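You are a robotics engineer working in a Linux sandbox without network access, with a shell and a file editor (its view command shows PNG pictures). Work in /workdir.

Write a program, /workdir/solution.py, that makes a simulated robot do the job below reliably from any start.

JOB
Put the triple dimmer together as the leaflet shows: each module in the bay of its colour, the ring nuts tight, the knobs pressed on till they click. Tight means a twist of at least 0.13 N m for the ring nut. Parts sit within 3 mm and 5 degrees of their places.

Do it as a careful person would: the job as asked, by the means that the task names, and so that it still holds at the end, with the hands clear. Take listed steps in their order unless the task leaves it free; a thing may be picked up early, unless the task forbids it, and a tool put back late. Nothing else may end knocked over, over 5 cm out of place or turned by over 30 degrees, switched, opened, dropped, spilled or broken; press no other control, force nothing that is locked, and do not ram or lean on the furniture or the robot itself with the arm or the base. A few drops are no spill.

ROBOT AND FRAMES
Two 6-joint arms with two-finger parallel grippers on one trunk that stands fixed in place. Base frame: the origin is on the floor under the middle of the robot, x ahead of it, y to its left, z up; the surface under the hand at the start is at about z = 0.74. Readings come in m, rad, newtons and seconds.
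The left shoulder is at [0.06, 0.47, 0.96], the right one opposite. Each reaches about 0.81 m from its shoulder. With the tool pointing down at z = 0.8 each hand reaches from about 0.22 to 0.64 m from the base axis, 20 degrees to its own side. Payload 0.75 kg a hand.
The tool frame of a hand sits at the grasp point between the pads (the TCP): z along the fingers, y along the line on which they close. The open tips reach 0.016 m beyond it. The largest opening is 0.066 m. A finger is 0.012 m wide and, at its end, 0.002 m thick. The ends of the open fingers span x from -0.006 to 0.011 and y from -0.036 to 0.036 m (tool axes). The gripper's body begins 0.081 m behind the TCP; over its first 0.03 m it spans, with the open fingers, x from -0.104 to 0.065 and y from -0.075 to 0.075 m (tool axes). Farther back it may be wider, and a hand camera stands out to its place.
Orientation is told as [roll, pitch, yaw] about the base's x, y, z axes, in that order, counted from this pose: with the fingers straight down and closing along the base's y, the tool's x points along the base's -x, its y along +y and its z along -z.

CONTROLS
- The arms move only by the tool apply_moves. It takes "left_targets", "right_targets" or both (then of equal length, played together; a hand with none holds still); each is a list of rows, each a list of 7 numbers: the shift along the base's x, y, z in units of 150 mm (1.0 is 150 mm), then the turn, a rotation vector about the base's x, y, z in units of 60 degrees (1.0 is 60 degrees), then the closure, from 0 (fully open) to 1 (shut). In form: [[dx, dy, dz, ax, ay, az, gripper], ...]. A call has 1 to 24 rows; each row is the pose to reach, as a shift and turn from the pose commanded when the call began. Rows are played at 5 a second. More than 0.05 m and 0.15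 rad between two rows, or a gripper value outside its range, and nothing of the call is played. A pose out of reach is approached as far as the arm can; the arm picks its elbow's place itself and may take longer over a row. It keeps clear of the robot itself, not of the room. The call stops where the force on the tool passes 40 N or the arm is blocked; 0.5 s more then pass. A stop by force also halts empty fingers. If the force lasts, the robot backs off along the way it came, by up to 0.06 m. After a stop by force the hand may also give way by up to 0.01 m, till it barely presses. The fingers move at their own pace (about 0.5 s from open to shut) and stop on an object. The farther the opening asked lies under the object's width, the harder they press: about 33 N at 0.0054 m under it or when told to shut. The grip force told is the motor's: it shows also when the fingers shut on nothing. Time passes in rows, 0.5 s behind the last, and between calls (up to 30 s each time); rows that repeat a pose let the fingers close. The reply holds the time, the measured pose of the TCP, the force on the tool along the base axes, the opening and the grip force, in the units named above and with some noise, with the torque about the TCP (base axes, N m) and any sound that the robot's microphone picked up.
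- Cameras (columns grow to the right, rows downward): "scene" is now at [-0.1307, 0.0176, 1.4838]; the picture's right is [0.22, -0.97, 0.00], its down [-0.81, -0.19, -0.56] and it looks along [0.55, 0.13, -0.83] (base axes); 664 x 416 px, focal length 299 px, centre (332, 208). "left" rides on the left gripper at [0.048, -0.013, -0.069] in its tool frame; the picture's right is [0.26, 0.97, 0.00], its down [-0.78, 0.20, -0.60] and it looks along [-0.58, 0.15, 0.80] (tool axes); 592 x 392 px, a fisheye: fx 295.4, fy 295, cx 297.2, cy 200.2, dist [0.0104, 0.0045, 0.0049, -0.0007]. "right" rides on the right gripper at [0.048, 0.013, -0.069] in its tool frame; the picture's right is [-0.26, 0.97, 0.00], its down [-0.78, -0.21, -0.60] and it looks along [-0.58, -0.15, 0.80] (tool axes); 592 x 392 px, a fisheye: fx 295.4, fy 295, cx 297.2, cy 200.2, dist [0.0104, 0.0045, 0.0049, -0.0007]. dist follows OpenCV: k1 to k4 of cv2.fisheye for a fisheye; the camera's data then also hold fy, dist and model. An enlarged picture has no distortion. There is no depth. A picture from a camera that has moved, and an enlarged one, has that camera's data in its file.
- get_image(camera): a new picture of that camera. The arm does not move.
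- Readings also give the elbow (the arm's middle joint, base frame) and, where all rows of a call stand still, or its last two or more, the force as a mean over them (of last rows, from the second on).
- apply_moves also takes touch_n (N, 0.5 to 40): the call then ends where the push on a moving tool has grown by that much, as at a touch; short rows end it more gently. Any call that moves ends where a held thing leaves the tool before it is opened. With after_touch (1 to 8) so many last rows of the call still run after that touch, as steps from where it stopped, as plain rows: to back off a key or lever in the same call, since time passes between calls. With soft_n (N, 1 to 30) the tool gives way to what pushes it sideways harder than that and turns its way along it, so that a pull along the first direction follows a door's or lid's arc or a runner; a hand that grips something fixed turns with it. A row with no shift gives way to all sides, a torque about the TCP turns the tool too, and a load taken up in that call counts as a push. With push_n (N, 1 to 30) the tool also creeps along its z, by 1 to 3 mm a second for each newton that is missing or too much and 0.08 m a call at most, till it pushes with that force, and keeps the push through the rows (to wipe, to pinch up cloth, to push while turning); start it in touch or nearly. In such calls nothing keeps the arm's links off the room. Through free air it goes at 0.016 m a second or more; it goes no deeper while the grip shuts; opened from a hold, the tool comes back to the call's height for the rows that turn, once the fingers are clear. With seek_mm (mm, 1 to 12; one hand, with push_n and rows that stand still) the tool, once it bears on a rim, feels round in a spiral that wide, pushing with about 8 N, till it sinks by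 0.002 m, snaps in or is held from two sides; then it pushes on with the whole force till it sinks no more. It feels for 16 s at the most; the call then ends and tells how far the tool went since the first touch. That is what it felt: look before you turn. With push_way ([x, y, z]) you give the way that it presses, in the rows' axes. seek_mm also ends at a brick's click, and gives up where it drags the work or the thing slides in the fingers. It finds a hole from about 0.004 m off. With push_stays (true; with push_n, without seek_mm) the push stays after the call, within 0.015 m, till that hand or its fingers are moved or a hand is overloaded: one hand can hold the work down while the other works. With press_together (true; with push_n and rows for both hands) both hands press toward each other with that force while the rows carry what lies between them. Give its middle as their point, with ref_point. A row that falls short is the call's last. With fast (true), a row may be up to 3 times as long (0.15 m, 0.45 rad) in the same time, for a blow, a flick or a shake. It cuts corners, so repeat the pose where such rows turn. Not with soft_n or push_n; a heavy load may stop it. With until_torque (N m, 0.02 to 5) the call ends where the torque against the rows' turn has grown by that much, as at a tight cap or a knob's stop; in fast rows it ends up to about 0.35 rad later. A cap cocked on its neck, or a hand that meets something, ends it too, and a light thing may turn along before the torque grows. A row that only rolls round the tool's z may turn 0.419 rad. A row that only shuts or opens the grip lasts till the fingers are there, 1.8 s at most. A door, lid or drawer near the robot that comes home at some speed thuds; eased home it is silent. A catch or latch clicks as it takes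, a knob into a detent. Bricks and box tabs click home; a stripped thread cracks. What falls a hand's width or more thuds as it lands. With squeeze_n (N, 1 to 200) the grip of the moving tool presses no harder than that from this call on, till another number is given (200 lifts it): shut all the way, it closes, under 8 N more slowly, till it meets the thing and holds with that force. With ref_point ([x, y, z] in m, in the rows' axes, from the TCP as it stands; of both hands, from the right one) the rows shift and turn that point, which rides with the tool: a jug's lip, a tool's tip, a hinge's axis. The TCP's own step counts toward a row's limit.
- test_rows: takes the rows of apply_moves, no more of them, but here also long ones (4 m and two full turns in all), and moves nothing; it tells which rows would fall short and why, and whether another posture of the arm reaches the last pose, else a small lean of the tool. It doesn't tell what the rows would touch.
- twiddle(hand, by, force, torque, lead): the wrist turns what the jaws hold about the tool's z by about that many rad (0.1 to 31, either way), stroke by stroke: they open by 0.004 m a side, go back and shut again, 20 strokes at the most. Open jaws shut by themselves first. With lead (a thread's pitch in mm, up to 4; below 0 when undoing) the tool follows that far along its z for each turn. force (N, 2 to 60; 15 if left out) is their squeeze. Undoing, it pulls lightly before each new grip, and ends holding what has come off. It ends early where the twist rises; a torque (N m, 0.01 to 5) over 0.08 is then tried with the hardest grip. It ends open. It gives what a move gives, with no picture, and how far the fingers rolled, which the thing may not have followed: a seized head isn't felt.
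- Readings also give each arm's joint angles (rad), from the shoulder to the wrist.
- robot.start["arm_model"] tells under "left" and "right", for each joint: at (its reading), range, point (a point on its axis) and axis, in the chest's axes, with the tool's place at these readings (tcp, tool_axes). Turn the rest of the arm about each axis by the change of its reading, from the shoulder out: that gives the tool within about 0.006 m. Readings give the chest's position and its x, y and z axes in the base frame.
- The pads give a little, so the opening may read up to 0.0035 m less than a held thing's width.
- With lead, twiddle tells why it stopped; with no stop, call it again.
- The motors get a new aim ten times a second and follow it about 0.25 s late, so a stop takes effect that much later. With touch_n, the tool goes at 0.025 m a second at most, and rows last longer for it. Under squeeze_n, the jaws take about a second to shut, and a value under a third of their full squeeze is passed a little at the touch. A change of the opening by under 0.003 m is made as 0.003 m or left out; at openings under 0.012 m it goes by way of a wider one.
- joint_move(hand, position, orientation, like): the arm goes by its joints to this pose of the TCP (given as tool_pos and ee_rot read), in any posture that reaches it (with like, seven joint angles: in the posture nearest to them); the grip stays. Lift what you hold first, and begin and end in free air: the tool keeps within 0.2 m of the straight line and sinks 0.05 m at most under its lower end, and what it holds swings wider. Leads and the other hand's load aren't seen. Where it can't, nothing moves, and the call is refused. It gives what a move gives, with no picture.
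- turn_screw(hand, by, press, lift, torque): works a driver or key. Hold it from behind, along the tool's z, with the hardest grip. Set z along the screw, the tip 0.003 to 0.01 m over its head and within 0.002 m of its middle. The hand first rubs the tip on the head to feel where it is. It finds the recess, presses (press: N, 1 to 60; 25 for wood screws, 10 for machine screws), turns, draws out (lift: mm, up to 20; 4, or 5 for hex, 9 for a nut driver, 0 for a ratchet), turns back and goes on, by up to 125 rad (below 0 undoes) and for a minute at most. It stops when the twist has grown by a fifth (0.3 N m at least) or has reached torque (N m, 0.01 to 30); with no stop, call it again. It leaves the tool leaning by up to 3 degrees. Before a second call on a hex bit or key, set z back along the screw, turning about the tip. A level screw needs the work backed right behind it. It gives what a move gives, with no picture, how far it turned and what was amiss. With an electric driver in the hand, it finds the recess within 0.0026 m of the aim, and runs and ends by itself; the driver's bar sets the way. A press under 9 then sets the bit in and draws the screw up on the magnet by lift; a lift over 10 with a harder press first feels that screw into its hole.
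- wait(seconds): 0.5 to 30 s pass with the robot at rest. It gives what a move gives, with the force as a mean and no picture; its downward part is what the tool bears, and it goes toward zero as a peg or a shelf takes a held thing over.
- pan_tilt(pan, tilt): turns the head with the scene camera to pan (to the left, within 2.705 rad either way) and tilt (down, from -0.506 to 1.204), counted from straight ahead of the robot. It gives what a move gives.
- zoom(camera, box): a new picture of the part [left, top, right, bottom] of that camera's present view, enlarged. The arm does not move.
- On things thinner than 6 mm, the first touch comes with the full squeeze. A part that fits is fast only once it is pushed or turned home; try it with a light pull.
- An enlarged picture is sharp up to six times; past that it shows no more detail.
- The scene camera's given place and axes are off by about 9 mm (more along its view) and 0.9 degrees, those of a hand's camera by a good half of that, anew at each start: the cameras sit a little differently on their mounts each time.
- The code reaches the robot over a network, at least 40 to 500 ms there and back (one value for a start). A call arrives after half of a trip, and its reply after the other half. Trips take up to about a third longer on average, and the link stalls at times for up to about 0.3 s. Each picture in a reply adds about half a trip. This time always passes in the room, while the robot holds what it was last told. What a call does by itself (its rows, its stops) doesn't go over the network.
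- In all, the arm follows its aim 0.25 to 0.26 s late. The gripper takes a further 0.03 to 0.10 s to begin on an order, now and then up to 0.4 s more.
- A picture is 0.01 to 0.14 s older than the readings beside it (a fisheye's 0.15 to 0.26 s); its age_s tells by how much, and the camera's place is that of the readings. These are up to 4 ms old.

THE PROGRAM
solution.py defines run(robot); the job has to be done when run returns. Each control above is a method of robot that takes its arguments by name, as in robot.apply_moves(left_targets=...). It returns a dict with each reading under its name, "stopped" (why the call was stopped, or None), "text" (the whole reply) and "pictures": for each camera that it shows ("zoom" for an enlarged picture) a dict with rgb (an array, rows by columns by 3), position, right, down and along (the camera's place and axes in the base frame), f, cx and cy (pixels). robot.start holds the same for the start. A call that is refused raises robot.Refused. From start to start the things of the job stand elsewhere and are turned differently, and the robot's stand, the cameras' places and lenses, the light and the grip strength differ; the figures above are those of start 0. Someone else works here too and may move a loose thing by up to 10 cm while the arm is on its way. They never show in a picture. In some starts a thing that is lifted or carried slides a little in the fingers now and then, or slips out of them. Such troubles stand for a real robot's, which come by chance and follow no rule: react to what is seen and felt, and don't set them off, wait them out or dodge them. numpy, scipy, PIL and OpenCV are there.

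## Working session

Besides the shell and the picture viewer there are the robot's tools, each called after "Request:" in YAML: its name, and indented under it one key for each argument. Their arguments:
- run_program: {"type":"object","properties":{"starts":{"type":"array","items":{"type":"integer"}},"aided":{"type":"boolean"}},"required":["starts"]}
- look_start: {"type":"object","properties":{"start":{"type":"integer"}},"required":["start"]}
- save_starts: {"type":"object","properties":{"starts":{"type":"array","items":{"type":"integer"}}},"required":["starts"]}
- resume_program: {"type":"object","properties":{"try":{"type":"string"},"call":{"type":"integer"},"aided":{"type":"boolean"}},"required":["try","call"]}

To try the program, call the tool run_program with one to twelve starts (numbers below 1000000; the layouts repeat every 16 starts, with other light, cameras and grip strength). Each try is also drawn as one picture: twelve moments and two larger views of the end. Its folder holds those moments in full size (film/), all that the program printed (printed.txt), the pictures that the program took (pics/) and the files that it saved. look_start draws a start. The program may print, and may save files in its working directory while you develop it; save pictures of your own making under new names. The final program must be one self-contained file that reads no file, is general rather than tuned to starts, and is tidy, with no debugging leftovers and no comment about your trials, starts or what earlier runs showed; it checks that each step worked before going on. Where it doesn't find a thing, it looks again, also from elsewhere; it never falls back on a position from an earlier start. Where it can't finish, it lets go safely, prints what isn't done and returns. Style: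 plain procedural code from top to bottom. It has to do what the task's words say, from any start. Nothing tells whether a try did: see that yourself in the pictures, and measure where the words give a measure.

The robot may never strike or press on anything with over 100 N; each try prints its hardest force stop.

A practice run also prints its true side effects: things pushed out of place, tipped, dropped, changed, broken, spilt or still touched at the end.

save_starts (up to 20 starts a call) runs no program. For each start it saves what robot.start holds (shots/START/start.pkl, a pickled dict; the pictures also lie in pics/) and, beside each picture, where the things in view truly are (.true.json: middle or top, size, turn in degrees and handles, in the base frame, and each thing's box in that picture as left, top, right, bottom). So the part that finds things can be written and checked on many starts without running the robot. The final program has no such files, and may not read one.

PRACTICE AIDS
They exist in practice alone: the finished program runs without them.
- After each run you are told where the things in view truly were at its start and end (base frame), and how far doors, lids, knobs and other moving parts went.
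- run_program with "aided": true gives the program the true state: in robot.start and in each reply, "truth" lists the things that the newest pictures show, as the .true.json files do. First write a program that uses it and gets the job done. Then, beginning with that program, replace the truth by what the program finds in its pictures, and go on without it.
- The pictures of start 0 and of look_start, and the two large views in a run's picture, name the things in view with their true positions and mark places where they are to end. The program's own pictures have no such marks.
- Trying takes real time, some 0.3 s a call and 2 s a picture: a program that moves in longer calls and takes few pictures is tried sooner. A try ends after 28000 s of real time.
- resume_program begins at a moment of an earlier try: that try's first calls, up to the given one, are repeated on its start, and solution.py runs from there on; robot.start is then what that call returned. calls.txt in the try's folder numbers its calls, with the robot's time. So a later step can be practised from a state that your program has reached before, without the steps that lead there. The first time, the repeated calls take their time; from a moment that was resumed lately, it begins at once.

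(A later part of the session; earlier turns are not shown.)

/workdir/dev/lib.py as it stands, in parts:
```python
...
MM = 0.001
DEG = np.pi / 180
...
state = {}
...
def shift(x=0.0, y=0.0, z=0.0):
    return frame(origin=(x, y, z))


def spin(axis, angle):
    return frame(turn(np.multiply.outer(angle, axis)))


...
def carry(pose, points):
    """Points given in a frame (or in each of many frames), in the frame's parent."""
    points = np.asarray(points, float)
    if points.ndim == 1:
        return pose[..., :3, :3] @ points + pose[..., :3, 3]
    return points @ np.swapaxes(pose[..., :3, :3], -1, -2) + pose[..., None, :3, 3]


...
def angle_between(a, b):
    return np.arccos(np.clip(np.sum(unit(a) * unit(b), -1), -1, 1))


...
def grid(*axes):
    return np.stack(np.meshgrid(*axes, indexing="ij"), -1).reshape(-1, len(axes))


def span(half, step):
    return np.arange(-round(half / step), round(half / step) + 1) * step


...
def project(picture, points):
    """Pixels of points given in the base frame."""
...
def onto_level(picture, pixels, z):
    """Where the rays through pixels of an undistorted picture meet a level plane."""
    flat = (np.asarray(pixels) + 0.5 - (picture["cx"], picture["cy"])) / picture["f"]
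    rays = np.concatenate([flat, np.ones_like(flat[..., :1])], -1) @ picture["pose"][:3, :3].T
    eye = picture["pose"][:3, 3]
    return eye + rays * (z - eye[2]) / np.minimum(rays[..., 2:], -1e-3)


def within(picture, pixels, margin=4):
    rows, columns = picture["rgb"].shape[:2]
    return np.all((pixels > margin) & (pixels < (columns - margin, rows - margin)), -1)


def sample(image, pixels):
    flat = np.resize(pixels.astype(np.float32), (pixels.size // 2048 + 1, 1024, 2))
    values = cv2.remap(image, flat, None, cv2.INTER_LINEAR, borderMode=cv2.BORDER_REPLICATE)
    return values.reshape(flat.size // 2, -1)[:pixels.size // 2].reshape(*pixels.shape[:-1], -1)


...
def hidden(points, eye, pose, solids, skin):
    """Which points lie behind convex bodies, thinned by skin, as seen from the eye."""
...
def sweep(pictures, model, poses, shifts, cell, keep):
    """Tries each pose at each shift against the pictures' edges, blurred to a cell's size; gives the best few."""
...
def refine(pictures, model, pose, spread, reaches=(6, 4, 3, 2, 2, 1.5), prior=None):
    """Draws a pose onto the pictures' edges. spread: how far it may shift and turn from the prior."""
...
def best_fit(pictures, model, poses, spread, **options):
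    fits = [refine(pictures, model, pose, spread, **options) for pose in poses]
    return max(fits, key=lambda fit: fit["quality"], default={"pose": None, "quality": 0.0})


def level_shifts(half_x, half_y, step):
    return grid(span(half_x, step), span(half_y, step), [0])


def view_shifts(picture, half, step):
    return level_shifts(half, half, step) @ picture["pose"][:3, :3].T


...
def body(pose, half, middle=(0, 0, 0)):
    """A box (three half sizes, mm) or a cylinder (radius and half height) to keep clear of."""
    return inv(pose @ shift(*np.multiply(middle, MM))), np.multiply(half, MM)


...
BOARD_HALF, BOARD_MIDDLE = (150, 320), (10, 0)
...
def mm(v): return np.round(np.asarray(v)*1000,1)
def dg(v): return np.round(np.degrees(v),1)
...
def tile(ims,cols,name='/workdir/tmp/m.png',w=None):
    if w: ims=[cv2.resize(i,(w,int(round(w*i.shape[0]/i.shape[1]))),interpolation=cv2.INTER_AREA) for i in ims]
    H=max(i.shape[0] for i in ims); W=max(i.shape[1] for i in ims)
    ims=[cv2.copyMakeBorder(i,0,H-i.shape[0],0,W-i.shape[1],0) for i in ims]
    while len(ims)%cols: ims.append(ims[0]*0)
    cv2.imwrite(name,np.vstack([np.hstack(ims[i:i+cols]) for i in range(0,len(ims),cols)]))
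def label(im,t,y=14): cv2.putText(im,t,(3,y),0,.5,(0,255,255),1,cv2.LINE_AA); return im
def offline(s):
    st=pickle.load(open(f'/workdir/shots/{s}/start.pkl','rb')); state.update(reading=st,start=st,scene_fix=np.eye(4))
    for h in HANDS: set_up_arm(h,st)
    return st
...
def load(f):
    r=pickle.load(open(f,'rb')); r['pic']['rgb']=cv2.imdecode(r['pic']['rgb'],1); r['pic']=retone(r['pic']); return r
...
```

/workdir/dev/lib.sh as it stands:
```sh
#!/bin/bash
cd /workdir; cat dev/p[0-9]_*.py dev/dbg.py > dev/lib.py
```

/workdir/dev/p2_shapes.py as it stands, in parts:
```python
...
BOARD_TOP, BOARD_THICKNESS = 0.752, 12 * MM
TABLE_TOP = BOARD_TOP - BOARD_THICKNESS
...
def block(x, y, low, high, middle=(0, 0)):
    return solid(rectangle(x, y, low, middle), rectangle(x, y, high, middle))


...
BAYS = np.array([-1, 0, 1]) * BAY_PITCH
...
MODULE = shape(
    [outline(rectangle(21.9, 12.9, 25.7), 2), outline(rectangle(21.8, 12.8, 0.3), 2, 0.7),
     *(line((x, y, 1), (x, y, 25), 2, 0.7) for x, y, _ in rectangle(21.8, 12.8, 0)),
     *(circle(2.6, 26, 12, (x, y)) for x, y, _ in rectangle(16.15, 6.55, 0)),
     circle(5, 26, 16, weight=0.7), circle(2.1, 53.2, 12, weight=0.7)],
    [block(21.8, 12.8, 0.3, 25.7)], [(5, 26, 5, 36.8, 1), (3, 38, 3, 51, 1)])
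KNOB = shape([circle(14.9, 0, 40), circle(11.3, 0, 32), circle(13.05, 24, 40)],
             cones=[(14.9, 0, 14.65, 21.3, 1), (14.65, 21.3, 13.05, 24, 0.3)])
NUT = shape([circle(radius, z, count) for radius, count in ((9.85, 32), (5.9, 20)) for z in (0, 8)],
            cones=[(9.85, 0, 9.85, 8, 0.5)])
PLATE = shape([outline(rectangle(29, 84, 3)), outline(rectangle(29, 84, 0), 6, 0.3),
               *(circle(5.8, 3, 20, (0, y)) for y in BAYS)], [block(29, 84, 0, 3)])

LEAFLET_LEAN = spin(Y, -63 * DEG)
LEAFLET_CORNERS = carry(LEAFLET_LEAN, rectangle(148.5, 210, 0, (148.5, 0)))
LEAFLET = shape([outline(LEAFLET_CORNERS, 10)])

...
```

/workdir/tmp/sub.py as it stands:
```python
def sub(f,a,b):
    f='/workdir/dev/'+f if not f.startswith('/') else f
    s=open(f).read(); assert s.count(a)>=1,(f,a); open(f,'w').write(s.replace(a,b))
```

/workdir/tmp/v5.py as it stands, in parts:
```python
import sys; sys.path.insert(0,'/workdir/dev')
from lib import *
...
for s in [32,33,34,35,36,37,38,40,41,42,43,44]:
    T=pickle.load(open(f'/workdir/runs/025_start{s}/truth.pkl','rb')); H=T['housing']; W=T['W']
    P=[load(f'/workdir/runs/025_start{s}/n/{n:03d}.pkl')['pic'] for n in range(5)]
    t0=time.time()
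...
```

View /workdir/tmp/m.png

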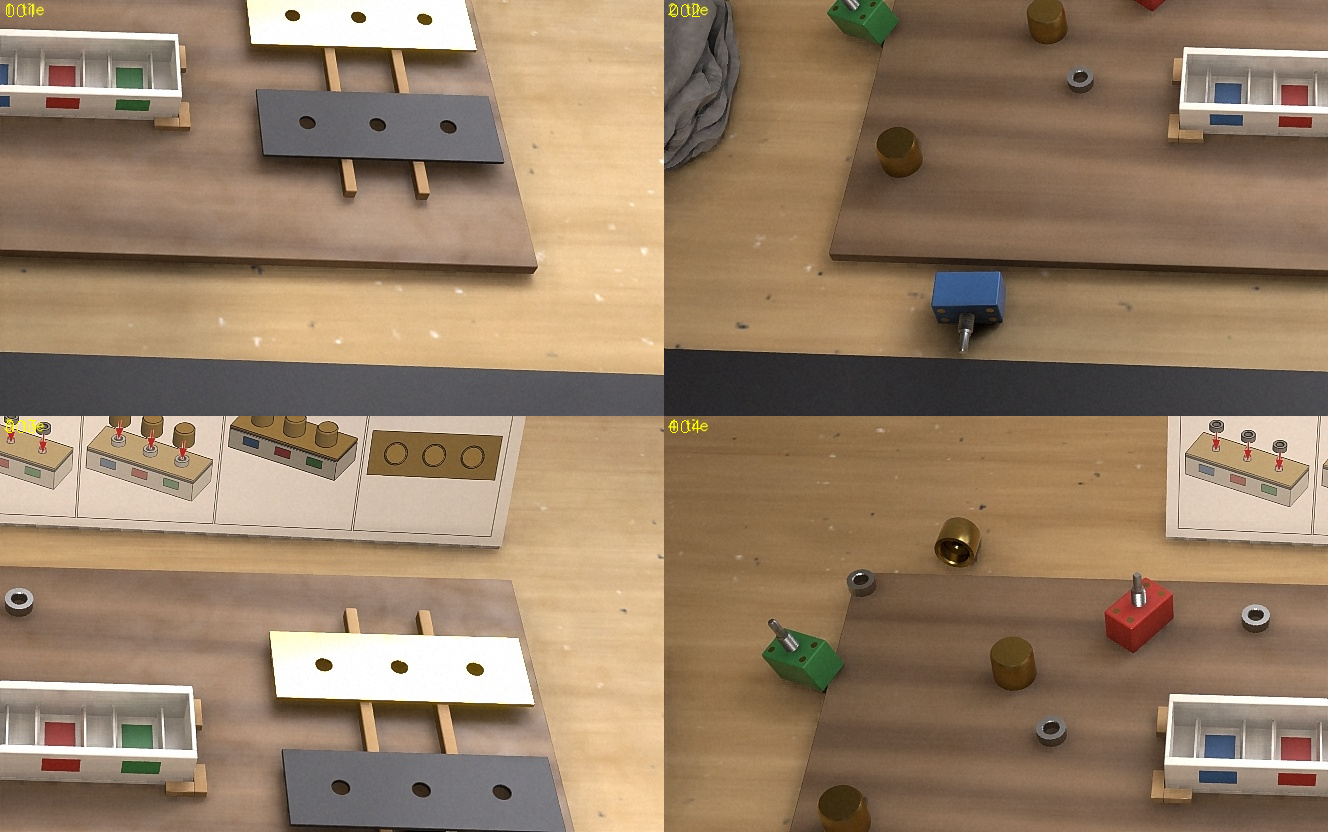

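```bash
cd /workdir; cat > tmp/v6.py <<'EOF'
import sys; sys.path.insert(0,'/workdir/dev')
from lib import *
offline(0); ims=[]
def chroma(p):
    rgb=cv2.GaussianBlur(p['rgb'].astype(np.float32),(0,0),1.2)+4
    return np.log(rgb[...,::2]/rgb[...,1:2])
for s in [32,33,34,35,36,37,38,40,41,42,43,44]:
    T=pickle.load(open(f'/workdir/runs/025_start{s}/truth.pkl','rb')); H=T['housing']; W=T['W']
    P=[load(f'/workdir/runs/025_start{s}/n/{n:03d}.pkl')['pic'] for n in range(5)]
    rim=carry(H,np.array([(x,y,29) for x in(-26,26) for y in span(80,5)])*MM)
    w=[]
    for p in P[1:]:
        px=project(p,rim); w+=list(sample(chroma(p),px)[within(p,px)])
    w=np.median(w,0); p=P[0]
    r,b=np.moveaxis(chroma(p)-w,-1,0)
    im=p['rgb'][:,:,::-1].copy(); m=im.copy()//2
    m[r<.09]=(255,255,255); m[b<-.62]=(0,200,255)
    ims.append(np.hstack([im,m])[::1])
    print(s,w)
tile(ims[:12],2,w=900)
EOF
dev/lib.sh; python3 tmp/v6.py
```

```text
32 [ 0.004 -0.014]
33 [ 0.0295 -0.0628]
34 [ 0.034  -0.0805]
35 [ 0.0062 -0.0089]
36 [ 0.0531 -0.0583]
37 [ 0.073  -0.0845]
38 [-0.0002 -0.0425]
40 [ 0.0231 -0.0489]
41 [ 0.0466 -0.0584]
42 [ 0.0689 -0.097 ]
43 [ 0.0648 -0.0996]
44 [ 0.0242 -0.0507]
```

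View /workdir/tmp/m.png

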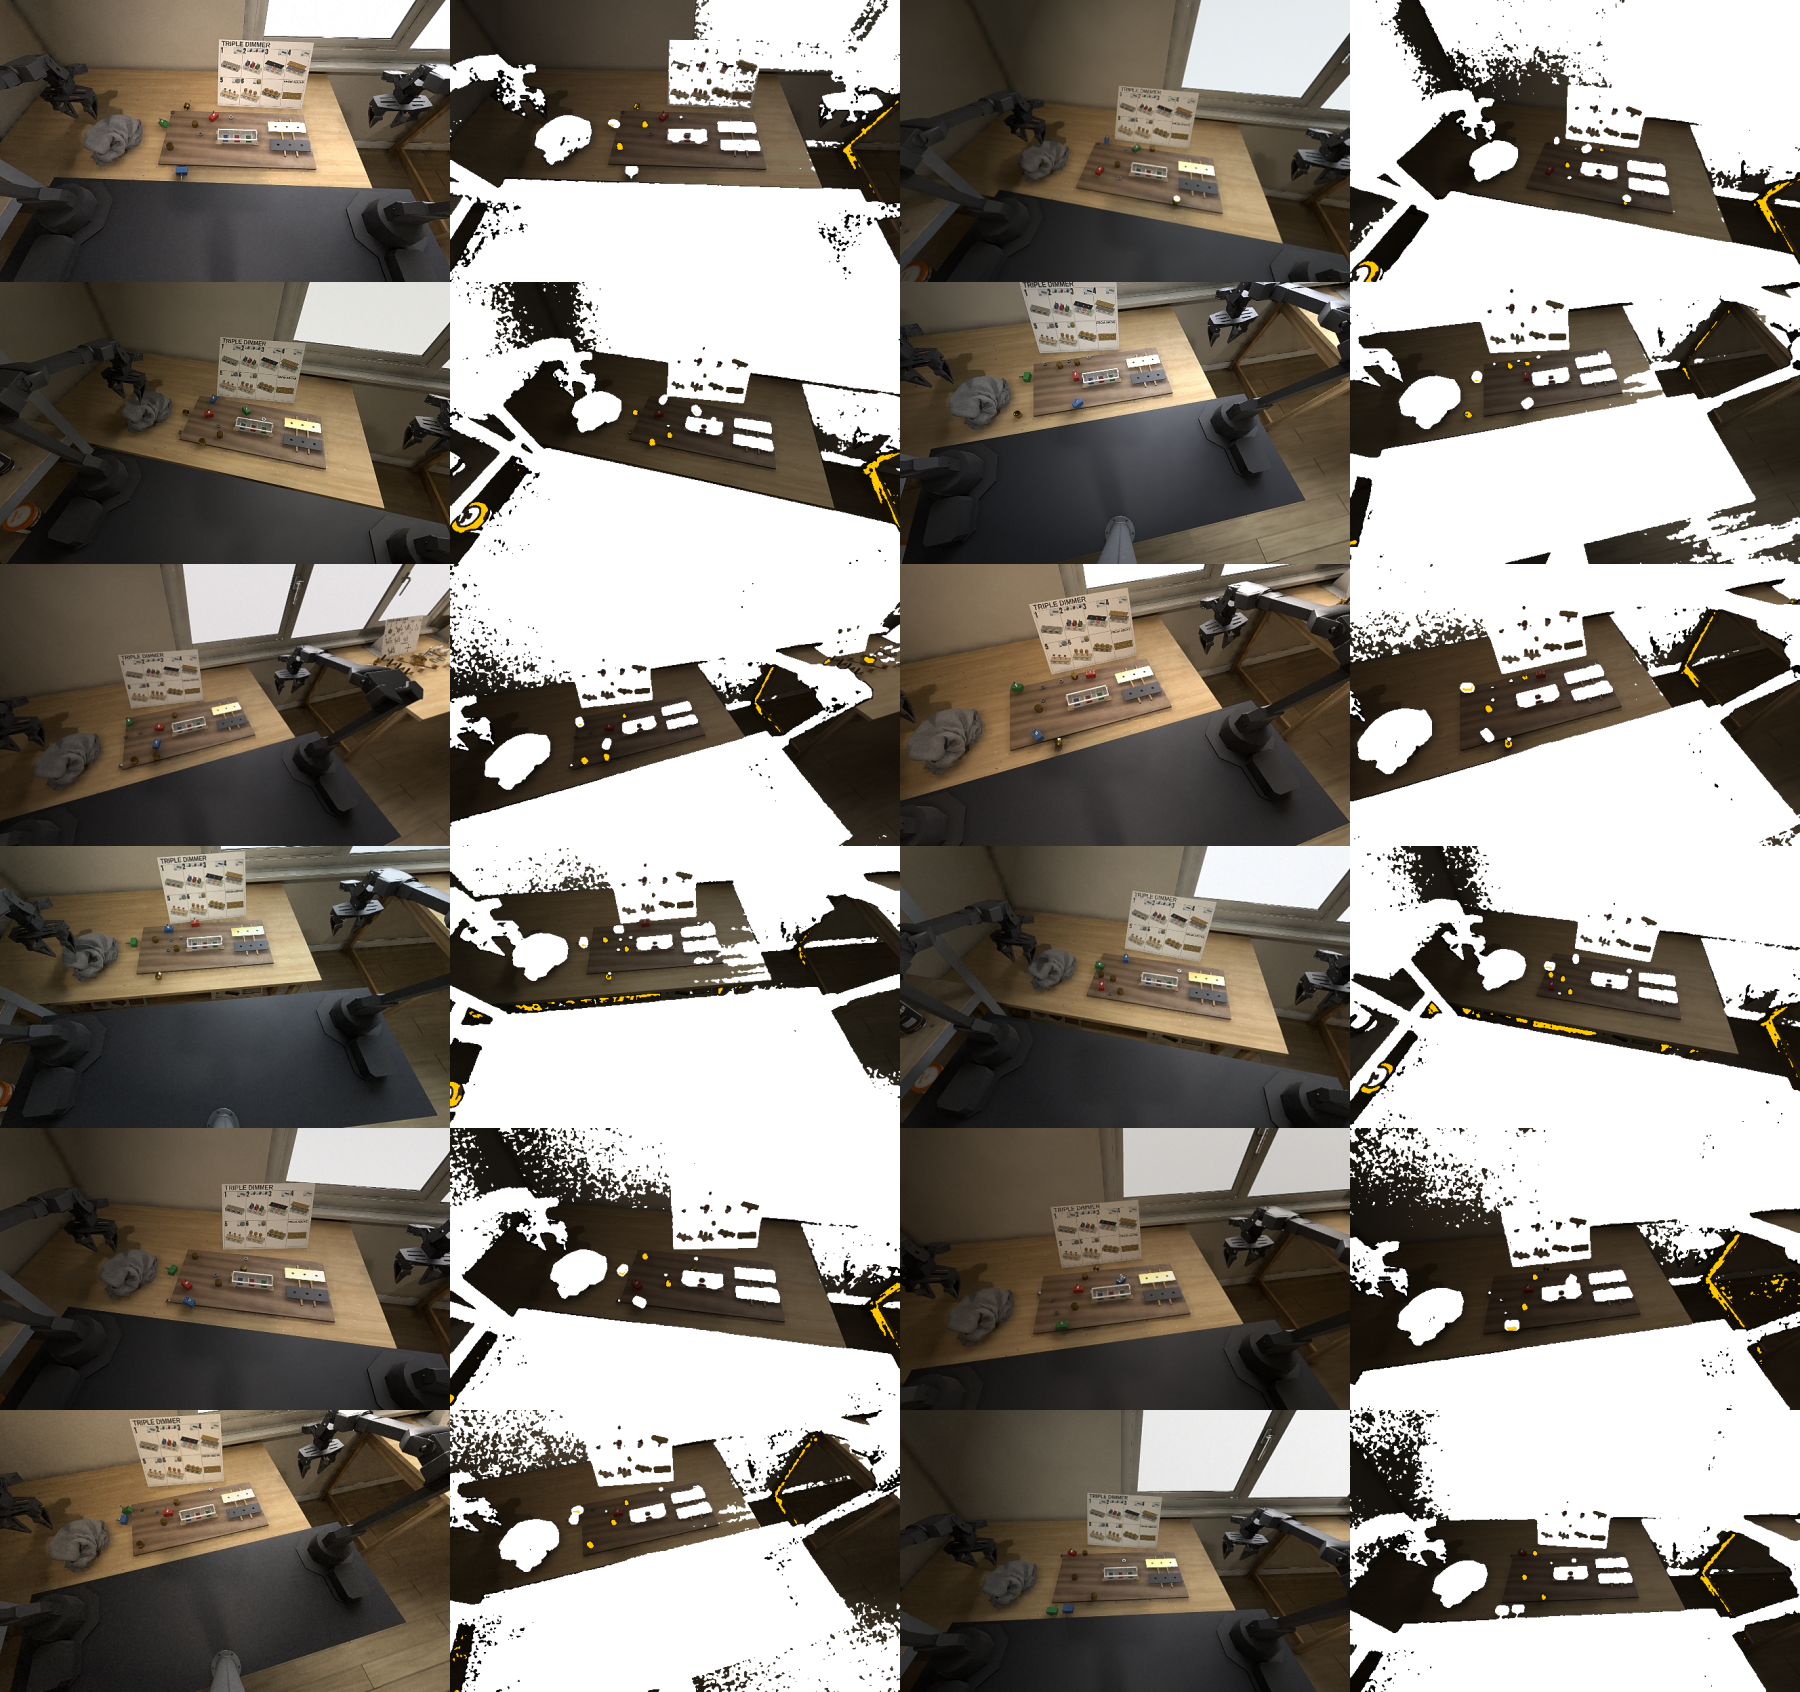

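```bash
cd /workdir; python3 - <<'EOF'
import sys; sys.path.insert(0,'tmp')
from sub import sub
# kinds go with the shapes
sub('p2_shapes.py','''LEAFLET_LEAN =''','''

def axis_turns(tilts, step):
    """Turns that point the z axis all round at these tilts (degrees)."""
    return [spin(Z, towards) @ spin(Y, tilt * DEG) for tilt in tilts
            for towards in np.linspace(0, 2 * np.pi, max(1, round(360 * np.sin(tilt * DEG) / step)), endpoint=False)]


# For each kind of part: the height of its middle, the radius of a close look, the area it covers in a picture,
# the ways it may lie, boxes or cylinders (half sizes, middle) that fill it and balls (x, y, z, radius) that cover it.
MODULE.update(
    middle=13, radius=48, area=(500, 4000), bodies=[((22, 13, 13), (0, 0, 13)), ((5, 13.6), (0, 0, 39.6))],
    balls=[(-11, 0, 13, 19), (11, 0, 13, 19), (0, 0, 43, 11)],
    turns=[*(tip @ spin(Z, yaw * DEG) for tip in axis_turns((0, 20), 30) for yaw in range(0, 180, 10)),
           *(tip @ spin(Z, yaw * DEG) for tip in axis_turns([90], 10) for yaw in (0, 90))])
KNOB.update(middle=12, radius=36, area=(150, 1600), bodies=[((15, 12), (0, 0, 12))], balls=[(0, 0, 12, 19)],
            turns=axis_turns((0, 25, 65, 90, 115, 155, 180), 12))
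NUT.update(middle=4, radius=32, area=(50, 600), bodies=[((10, 4), (0, 0, 4))], balls=[(0, 0, 4, 11)],
           turns=axis_turns((0, 20, 35, 50, 70), 15) + axis_turns([90], 12)[:15])
PLATE.update(middle=1.5, radius=95, bodies=[((29, 84, 1.5), (0, 0, 1.5))],
             balls=[(x, y, 1.5, 12) for x in (-19, 19) for y in span(75, 25)],
             turns=[spin(Z, yaw * DEG) for yaw in range(0, 180, 4)])
COLOURS = ("red", "green", "blue")
KINDS = {"red": MODULE, "green": MODULE, "blue": MODULE, "knob": KNOB, "nut": NUT, "shield": PLATE, "face plate": PLATE}

LEAFLET_LEAN =''')
sub('p2_shapes.py','''[block(29, 84, 0, 3)])



def axis''','''[block(29, 84, 0, 3)])


def axis''')
EOF
cat > dev/p6_find.py <<'EOF'
# ---------------------------------------------------------------- finding the parts

def colour_balance(picture):
    """For each pixel, the logarithms of red over green, of green, and of blue over green."""
    if "balance" not in picture:
        logs = np.log(cv2.GaussianBlur(picture["rgb"].astype(np.float32), (0, 0), 1.2) + 4)
        picture["balance"] = logs - logs[..., 1:2] * np.float32([1, 0, 1])
    return picture["balance"]


def learn_white(picture, housing):
    pixels = project(picture, carry(housing, grid((-26, 26), span(80, 5), [29]) * MM))
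    state["white", picture["camera"]] = np.median(sample(colour_balance(picture), pixels[within(picture, pixels)]), 0)


def colour_mask(picture, name):
    red, light, blue = np.moveaxis(colour_balance(picture) - state["white", picture["camera"]], -1, 0)
    return {"red": (red > 0.6) & (blue > -0.5), "green": (red < -0.25) & (blue < -0.1),
            "blue": (blue > 0.25) & (red < -0.15), "knob": (blue < -0.62) & (red > -0.1),
            "nut": np.hypot(red, blue) < 0.13, "cloth": (red < 0.09) & (light < -0.4)}[name]


def bay_colours(picture):
    """The bay of each colour, from the patches on the housing's floor and front."""
    spots = np.vstack([grid(span(14, 4), span(8, 4), [3]), grid([-29], span(8, 4), (14, 17, 20))])
    pixels = project(picture, carry(state["housing"], (spots + np.outer(BAYS, Y)[:, None]) * MM))
    votes = {name: sample(colour_mask(picture, name).astype(np.float32), pixels).sum((1, 2)) for name in COLOURS}
    order = max(itertools.permutations(COLOURS), key=lambda names: sum(votes[it][k] for k, it in enumerate(names)))
    return dict(zip(order, BAYS))


def screens(bodies, skin):
    """Bodies as things that hide others from a camera."""
    return [(inv(into), [block(half[0] / MM, half[-2] / MM, -half[-1] / MM, half[-1] / MM)], skin) for into, half in bodies]


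def support_under(point):
    over_board = np.all(np.abs(carry(inv(state["housing"]), point)[..., :2] / MM - BOARD_MIDDLE) < BOARD_HALF, -1)
    return np.where(over_board, BOARD_TOP, TABLE_TOP)


def on_bench(points):
    return np.all(np.abs(carry(inv(state["housing"]), points)[..., :2]) < (0.28, 0.56), -1)


def blobs(picture, name, covers, grain=3):
    """Pixels of each patch of a colour that lies on the bench and behind none of the covering screens."""
    mask = colour_mask(picture, name)
    rows, columns = np.nonzero(mask)
    ground = onto_level(picture, np.c_[columns, rows], TABLE_TOP)
    shown = on_bench(ground)
    for screen in covers + picture["screens"]:
        shown[shown] = ~hidden(ground[shown], picture["pose"][:3, 3], *screen)
    mask[rows, columns] = shown
    mask = cv2.morphologyEx(mask.astype(np.uint8), cv2.MORPH_OPEN, np.ones((grain, grain)))
    count, labels = cv2.connectedComponents(cv2.dilate(mask, np.ones((7, 7))))
    rows, columns = np.nonzero(mask)
    return [np.c_[columns, rows][labels[rows, columns] == label] for label in range(1, count)]


def spots(picture, name, covers):
    """Where on the bench the picture shows patches of this part's colour and size, the largest first."""
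    found = []
    for pixels in sorted(blobs(picture, name, covers), key=len, reverse=True):
        middle = cv2.boundingRect(pixels) @ np.array([[1, 0], [0, 1], [0.5, 0], [0, 0.5]]) - 0.5
        height = 6 * MM if name == "nut" else 13 * MM
        point = onto_level(picture, middle, support_under(onto_level(picture, middle, BOARD_TOP + height)) + height)
        area = len(pixels) * (carry(inv(picture["pose"]), point)[2] / picture["f"] / MM) ** 2
        if KINDS[name]["area"][0] < area < KINDS[name]["area"][1]:
            found.append(point)
    return found


def middle_of(part):
    return carry(part["pose"], part["kind"]["middle"] * MM * Z)


def fit_part(pictures, kind, point, shifts, spread, keep=10):
    """The best poses of a part whose middle lies about a point, the best first."""
    poses = [shift(*point) @ way @ shift(z=-kind["middle"] * MM) for way in kind["turns"]]
    cell = 0.0008 if kind is NUT else 0.0012
    reach = 0.002 * pictures[0]["f"] / norm(point - pictures[0]["pose"][:3, 3])
    reaches = np.maximum(reach * np.array([1, 0.75, 0.5, 0.35, 0.25, 0, 0]), 2)
    fits = [refine(pictures, kind, pose, [spread] * 3 + [0.15] * 3, reaches)
            for pose in sweep(pictures, kind, poses, shifts, cell, keep)]
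    return sorted(fits, key=lambda fit: -fit["quality"])


EOF
cat > tmp/v7.py <<'EOF'
import sys; sys.path.insert(0,'/workdir/dev')
from lib import *
offline(0); ims=[]
NAME={'red':'red','green':'green','blue':'blue','knob':'knob','nut':'nut'}
for s in [int(a) for a in sys.argv[1:]]:
    T=pickle.load(open(f'/workdir/runs/025_start{s}/truth.pkl','rb')); H=state['housing']=T['housing']; W=T['W']
    P=[load(f'/workdir/runs/025_start{s}/n/{n:03d}.pkl')['pic'] for n in range(5)]
    learn_white(P[1],H); t0=time.time()
    poses=[H@shift(.26,0,-.012)@spin(Z,a) for a in span(24*DEG,3*DEG)]
    c=sweep(P[:1],LEAFLET,poses,level_shifts(.11,.3,.006),.006,3)
    L=best_fit(P[:1],LEAFLET,c,[.02,.02,1e-4,1e-4,.03,.1])['pose']
    fix=[body(H,(29,84,15),(0,0,15)),body(W,(240,700,47),(-60,0,786)),body(L@LEAFLET_LEAN,(148.5,210,3),(148.5,0,-3))]
    for t in T['truth']:
        if 'plate' in t['name'] or 'shield' in t['name']: fix.append(body(W@shift(*t['centre']),(29,84,1.5)))
    print('---',s,bay_colours(P[1]) if 0 else '')
    found=[]
    for name in('red','green','blue','knob','nut'):
        for k,p in enumerate(P[1:]):
            cov=screens(fix,-.003)+screens([body(f[1],*b) for f in found for b in KINDS[f[0]]['bodies']],-.002)
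            for pt in spots(p,name,cov):
                q=dict(p,screens=screens(fix+[body(H,(*BOARD_HALF,6),(*BOARD_MIDDLE,-6))],.002))
                if not within(p,project(p,pt),12): continue
                f=fit_part([q],KINDS[name],pt,view_shifts(p,.007,.0012),.002,4)[0]
                c=carry(f['pose'],(0,0,(26.5 if name in COLOURS else KINDS[name]['middle'])*MM))
                tt=[t for t in T['truth'] if name in t['name']]; t=min(tt,key=lambda t:norm(carry(W,t['centre'])-c),default=None)
                d=c-carry(W,t['centre']) if t else np.ones(3)
                print(' ',name,k,'q %.2f'%f['quality'],mm(d) if norm(d)<.03 else 'FALSE %s'%mm(carry(inv(H),c)),dg(angle_between(f['pose'][:3,2],Z)),t and t['tilt'])
                if f['quality']>.4: found.append((name,f['pose']))
    print('  %.1f s'%(time.time()-t0),len(found))
EOF
dev/lib.sh; python3 tmp/v7.py 32 33 34 35 36 37 > tmp/o1.txt & python3 tmp/v7.py 38 40 41 42 43 44 > tmp/o2.txt; wait; cat tmp/o1.txt tmp/o2.txt | cut -c1-60
```

```text
--- 32 
  red 3 q 0.85 [ 1.9  0.3 -1.1] 0.3 0
  green 1 q 0.80 [ 3.9  2.9 -4.6] 19.0 18
  blue 1 q 0.86 [ 1.2  0.8 -2.5] 90.2 90
  knob 1 q 0.85 [-1.2 -0.1  2. ] 5.1 0
  knob 1 q 0.81 [-1.1 -0.   1.9] 0.5 0
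  knob 3 q 0.79 [ 1.2  0.7 -1.1] 91.4 92
  nut 1 q 0.84 [-0.1  0.3  0.5] 0.5 0
  nut 2 q 0.87 [-0.3 -0.1  0.9] 0.8 0
  5.2 s 8
--- 33 
  red 1 q 0.81 [ 1.4  1.  -1.3] 0.2 0
  green 3 q 0.81 [ 2.1  0.1 -1.2] 0.4 0
  blue 3 q 0.69 [ 6.8  1.8 -7. ] 20.5 23
  knob 0 q 0.90 [-4.   1.2  6.9] 1.7 0
  knob 1 q 0.79 [-0.4  0.1  1. ] 2.1 0
  knob 2 q 0.84 [-0.3 -0.3  1.2] 0.3 0
  nut 0 q 0.46 FALSE [-122.4 -111.2   10.2] 91.0 0
  nut 0 q 0.51 FALSE [-136.8 -181.8    2.4] 61.8 0
  nut 1 q 0.81 [-0.1  0.4  0.4] 0.5 0
  nut 2 q 0.23 FALSE [ 130.3 -247.7    3.9] 47.7 0
  nut 2 q 0.33 FALSE [  20.7 -214.8    8.5] 52.8 0
  nut 3 q 0.82 [0.6 0.  0. ] 0.8 0
  nut 3 q 0.86 [0.7 0.3 0. ] 0.4 0
  7.0 s 11
--- 34 
  red 1 q 0.80 [0.3 0.6 0.2] 0.9 0
  green 1 q 0.86 [ 1.6  0.  -0.6] 0.6 0
  blue 3 q 0.85 [0.8 0.3 0.1] 0.1 0
  knob 1 q 0.73 [ 6.   3.6 -9.5] 0.5 0
  knob 1 q 0.85 [-0.8  0.3  1.2] 0.5 0
  knob 1 q 0.73 [ 0.9  1.4 -1. ] 91.6 92
  nut 0 q 0.47 FALSE [  16.3 -291.3    7.8] 50.1 0
  nut 0 q 0.47 FALSE [  17.7 -269.4    9.3] 49.0 0
  nut 0 q 0.51 FALSE [  25.8 -220.3   10.6] 59.7 0
  nut 1 q 0.85 [-0.2  0.5  0.4] 0.5 0
  nut 1 q 0.69 [ 3.1  2.8 -4.8] 86.9 90
  nut 2 q 0.78 [ 0.3 -0.1  0.1] 0.5 0
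  nut 2 q 0.50 FALSE [ 127.1 -312.    11. ] 65.8 0
  nut 2 q 0.50 FALSE [  15.7 -273.7   11.1] 51.3 0
  nut 2 q 0.45 FALSE [  26.4 -311.7    9.8] 68.3 0
  nut 2 q 0.44 FALSE [   5.8 -296.4    3.7] 50.4 0
  nut 2 q 0.55 FALSE [  19.1 -215.6    6. ] 51.2 0
  7.6 s 17
--- 35 
  red 1 q 0.86 [-1.9 -0.1  3.3] 1.4 0
  green 1 q 0.78 [0.1 0.4 0.3] 89.3 90
  blue 1 q 0.86 [ 0.8  0.9 -1. ] 0.1 0
  knob 1 q 0.74 [ 0.6  0.9 -0.2] 179.3 180
  knob 3 q 0.83 [-0.1 -0.1  0.7] 1.0 0
  knob 3 q 0.83 [-0.3 -0.1  0.8] 0.4 0
  nut 0 q 0.44 FALSE [  34.6 -133.8    9.3] 73.9 0
  nut 0 q 0.54 FALSE [  18.5 -227.1    7.8] 48.5 0
  nut 2 q 0.25 FALSE [ 125.3 -244.3    3.8] 78.9 0
  nut 2 q 0.16 FALSE [  37.5 -130.2   10.2] 31.2 0
  nut 2 q 0.53 FALSE [ 148.8 -307.7    5.5] 43.8 0
  nut 3 q 0.86 [-0.1 -0.3  0.7] 0.2 0
  nut 3 q 0.86 [-0.3 -0.1  0.9] 0.2 0
  nut 3 q 0.88 [-0.3 -0.2  0.9] 0.4 0
  6.3 s 12
--- 36 
  red 1 q 0.84 [11.4 -4.1 -9.9] 88.1 0
  green 3 q 0.83 [ 1.2  0.5 -0.6] 0.3 0
  blue 1 q 0.83 [ 1.5  0.9 -1.6] 0.3 0
  knob 1 q 0.78 [-0.6  0.3  1.2] 1.9 0
  knob 1 q 0.70 [-0.9  0.4  1.6] 1.5 0
  knob 3 q 0.83 [-0.6 -0.2  1.3] 0.7 0
  nut 0 q 0.50 FALSE [  20.1 -279.1    6.9] 50.9 0
  nut 1 q 0.88 [-0.2  0.2  0.6] 0.2 0
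  nut 1 q 0.60 [-2.  -0.1 -9.3] 66.7 42
  nut 1 q 0.84 [-0.1  0.2  0.5] 0.3 0
  nut 2 q 0.53 FALSE [  25.1 -283.7   12.3] 61.6 0
  nut 2 q 0.51 FALSE [ 119.8 -313.4    8. ] 67.0 0
  nut 2 q 0.31 FALSE [ 122.5 -244.1    1. ] 75.8 0
  5.7 s 12
--- 37 
  red 0 q 0.88 [-0.4 -0.3  1.5] 1.0 0
  green 3 q 0.79 [ 1.9  0.7 -1.2] 0.6 0
  blue 1 q 0.86 [ 0.1  0.7 -0. ] 0.1 0
  knob 1 q 0.82 [ 1.5  1.6 -3.3] 91.7 92
  knob 1 q 0.79 [-1.1 -0.1  1.6] 2.9 0
  knob 2 q 0.81 [-1.  -0.1  1.7] 0.8 0
  nut 0 q 0.59 FALSE [  25.9 -280.8   10. ] 48.5 0
  nut 0 q 0.65 FALSE [  24.7 -208.2   10.6] 74.0 0
  nut 1 q 0.87 [-0.3  0.1  0.6] 0.4 0
  nut 2 q 0.50 FALSE [ 120.8 -313.3    8.2] 65.8 0
  nut 2 q 0.48 FALSE [ 115.  -261.5    2.6] 69.1 0
  nut 2 q 0.42 FALSE [ 119.  -244.7    1.1] 72.6 0
  nut 2 q 0.54 FALSE [  25.7 -218.8   10.5] 48.4 0
  nut 3 q 0.85 [ 0.1 -0.   0.6] 0.4 0
  nut 3 q 0.87 [-0.1  0.1  0.7] 0.5 0
  7.7 s 15
--- 38 
  red 3 q 0.86 [-2.1 -0.4  2.7] 1.0 0
  green 1 q 0.80 [ 1.2  0.7 -0.6] 89.4 90
  blue 3 q 0.82 [ 1.3  0.2 -0.4] 0.9 0
  knob 1 q 0.79 [ 2.3  2.  -2.7] 91.1 92
  knob 1 q 0.83 [-1.1 -0.3  1.6] 4.5 0
  knob 1 q 0.82 [-0.5  0.2  1. ] 1.3 0
  nut 0 q 0.53 FALSE [   8.1 -215.7    2.5] 47.7 0
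  nut 0 q 0.33 FALSE [  35.  -133.6    9.8] 75.9 0
  nut 0 q 0.53 FALSE [-134.4 -313.     7.8] 67.9 0
  nut 0 q 0.55 FALSE [  23.6 -191.3   11.1] 70.4 0
  nut 0 q 0.57 FALSE [-146.6 -287.1    2.2] 53.8 0
  nut 1 q 0.87 [-0.4  0.3  0.8] 0.4 0
  nut 1 q 0.85 [-0.   0.1  0.5] 0.2 0
  nut 1 q 0.84 [-0.4  0.   0.9] 0.6 0
  nut 2 q 0.58 FALSE [ -47.7 -307.5    7. ] 68.5 0
  nut 2 q 0.60 FALSE [  25.1 -214.4   10. ] 48.2 0
  nut 2 q 0.23 FALSE [  35.8 -132.3   10.2] 63.6 0
  nut 2 q 0.53 FALSE [ 147.8 -301.8    5.5] 41.2 0
  nut 2 q 0.35 FALSE [  22.6 -186.1    9.1] 70.2 0
  nut 2 q 0.62 FALSE [ 111.1 -200.4    3.8] 98.2 0
  nut 2 q 0.55 FALSE [  67.5 -309.     3.7] 68.5 0
  9.5 s 18
--- 40 
  red 1 q 0.80 [0.2 0.7 0.3] 0.6 0
  green 1 q 0.83 [ 1.3  0.7 -0.7] 1.5 0
  blue 3 q 0.86 [0.7 0.1 0.2] 0.1 0
  knob 1 q 0.73 FALSE [-270.9  250.5    1.1] 118.9 0
  knob 1 q 0.79 FALSE [-282.2  345.7   -0.1] 118.5 0
  knob 1 q 0.83 [-0.6  0.5  1.1] 0.8 0
  knob 1 q 0.85 [-0.8  0.2  1.3] 2.7 0
  knob 1 q 0.82 [-0.8  0.1  1.4] 5.3 0
  nut 0 q 0.10 FALSE [-115.2 -195.9   10.4] 33.9 0
  nut 0 q 0.46 FALSE [  24.6 -225.8   11.6] 47.5 0
  nut 0 q 0.60 FALSE [-138.5 -243.3  -11.5] 55.6 0
  nut 1 q 0.84 [-0.2  0.7  0.5] 0.4 0
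  nut 2 q 0.83 [ 0.  -0.4  0.5] 1.0 0
  nut 2 q 0.44 FALSE [ 111.5 -295.9    1. ] 44.2 0
  nut 2 q 0.49 FALSE [ 109.9 -267.8    2.5] 44.0 0
  nut 2 q 0.52 FALSE [  25.2 -227.1   11.3] 46.2 0
  8.4 s 15
--- 41 
  red 1 q 0.80 [ 0.7  0.9 -0.5] 0.1 0
  green 1 q 0.82 [ 1.   1.5 -1.3] 88.9 90
  blue 1 q 0.83 [ 1.1  1.1 -1.5] 0.3 0
  knob 1 q 0.86 [-0.6  0.3  1.1] 0.4 0
  knob 3 q 0.83 [-0.8 -0.2  1.4] 3.4 0
  nut 0 q 0.55 FALSE [  24.9 -224.5   10.8] 48.8 0
  nut 1 q 0.83 [-0.2  0.3  0.6] 0.2 0
  nut 1 q 0.66 [ 2.   2.3 -4.1] 44.6 44
  nut 2 q 0.22 FALSE [ 115.2 -309.9    0.5] 33.9 0
  nut 2 q 0.82 [ 0.4 -0.   0.2] 0.3 0
  nut 2 q 0.19 FALSE [ 127.4 -246.1    1.2] 92.8 0
  nut 2 q 0.52 FALSE [ 112.2 -260.7    4.8] 68.1 0
  nut 2 q 0.50 FALSE [  26.1 -222.9   11. ] 49.7 0
  nut 2 q 0.52 FALSE [ 149.7 -307.4    5. ] 45.6 0
  7.3 s 12
--- 42 
  red 1 q 0.90 [11.9 -0.7 -9.8] 87.5 0
  green 1 q 0.84 [ 1.1  1.1 -1.7] 0.3 0
  blue 0 q 0.82 [ 2.8 -0.5 -2. ] 1.4 0
  knob 1 q 0.80 [-0.8  0.2  1.3] 1.0 0
  knob 3 q 0.81 [-0.5 -0.1  1.1] 0.3 0
  knob 3 q 0.74 [ 2.5  0.4 -0.4] 88.1 92
  nut 0 q 0.53 FALSE [  24.9 -291.9   11.7] 50.1 0
  nut 0 q 0.59 FALSE [  17.1 -258.    11.3] 70.2 0
  nut 1 q 0.86 [-0.6  0.3  1. ] 0.3 0
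  nut 1 q 0.85 [-0.8  0.1  1.2] 0.5 0
  nut 1 q 0.74 [ 2.4  0.4 -6.8] 66.6 51
  nut 2 q 0.59 FALSE [  24.6 -284.3   11.2] 50.8 0
  nut 2 q 0.50 FALSE [ 121.9 -313.3    8. ] 65.5 0
  nut 2 q 0.25 FALSE [ 124.8 -245.6    0.5] 74.3 0
  nut 2 q 0.17 FALSE [ 115.1 -267.6    1.7] 36.3 0
  6.9 s 13
--- 43 
  red 1 q 0.89 [10.7 -1.6 -8.6] 87.4 0
  green 3 q 0.81 [ 9.8  4.9 -9.5] 23.9 23
  blue 1 q 0.80 [ 1.4  1.6 -1.7] 89.4 90
  knob 1 q 0.85 [-1.2  0.1  1.8] 4.1 0
  knob 1 q 0.86 [-0.4  0.3  0.9] 0.8 0
  knob 3 q 0.83 [-0.5  0.   1.1] 0.7 0
  nut 0 q 0.60 FALSE [  17.5 -209.4    6.2] 72.4 0
  nut 2 q 0.49 FALSE [ 109.  -291.7    2.2] 46.8 0
  nut 2 q 0.85 [-0.1 -0.3  0.7] 0.3 0
  nut 2 q 0.39 FALSE [ 119.8 -245.4    2.9] 70.9 0
  nut 3 q 0.88 [-0.5  0.3  1. ] 0.2 0
  nut 3 q 0.88 [-0.9  0.1  1.4] 1.0 0
  6.0 s 11
--- 44 
  red 3 q 0.80 [ 1.6  0.5 -0.8] 0.8 0
  green 1 q 0.83 [ 0.9  1.8 -2.9] 90.6 90
  blue 1 q 0.86 [ 0.6  1.4 -1.8] 90.3 90
  knob 1 q 0.80 [-1.  -0.   1.7] 3.3 0
  knob 1 q 0.84 [-0.9  0.4  1.9] 0.6 0
  knob 3 q 0.82 [-0.4 -0.1  1.1] 1.0 0
  nut 0 q 0.49 FALSE [  18.3 -289.8    6.5] 51.4 0
  nut 0 q 0.54 FALSE [  16.4 -265.     9.9] 52.3 0
  nut 2 q 0.83 [ 0.3 -0.2  0.2] 0.7 0
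  nut 2 q 0.51 FALSE [ 122.5 -312.7    9.1] 65.6 0
  nut 2 q 0.51 FALSE [   4.4 -295.6    4.5] 53.6 0
  nut 3 q 0.83 [0.2 0.1 0.2] 0.4 0
  nut 3 q 0.65 [ 3.6  1.5 -3.1] 43.4 42
  5.1 s 13
```

```bash
cd /workdir; cat > tmp/v8.py <<'EOF'
import sys; sys.path.insert(0,'/workdir/dev')
from lib import *
offline(0); ims=[]; out={0:[],1:[]}
for s in [32,33,34,35,36,37,38,40,41,42,43,44]:
    T=pickle.load(open(f'/workdir/runs/025_start{s}/truth.pkl','rb')); H=state['housing']=T['housing']; W=T['W']
    P=[load(f'/workdir/runs/025_start{s}/n/{n:03d}.pkl')['pic'] for n in range(5)]
    learn_white(P[1],H)
    for p in P[1:]:
        for t in T['truth']:
            if 'nut' not in t['name']: continue
            q=project(p,carry(W,t['centre']))
            if not within(p,q,25): continue
            x,y=q.astype(int); bal=colour_balance(p)-state['white','scene']
            m=colour_mask(p,'nut')
            a=p['rgb'][y-24:y+24,x-24:x+24,::-1]; b=np.repeat(m[y-24:y+24,x-24:x+24,None],3,2).astype(np.uint8)*255
            c=np.clip(np.hypot(bal[...,0],bal[...,2])[y-24:y+24,x-24:x+24]*600,0,255).astype(np.uint8)
            ims.append(label(cv2.resize(np.hstack([a,b,cv2.cvtColor(c,8)]),None,fx=2,fy=2),str(s)))
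tile(ims,6)
EOF
python3 tmp/v8.py
```

```text
(no output)
```

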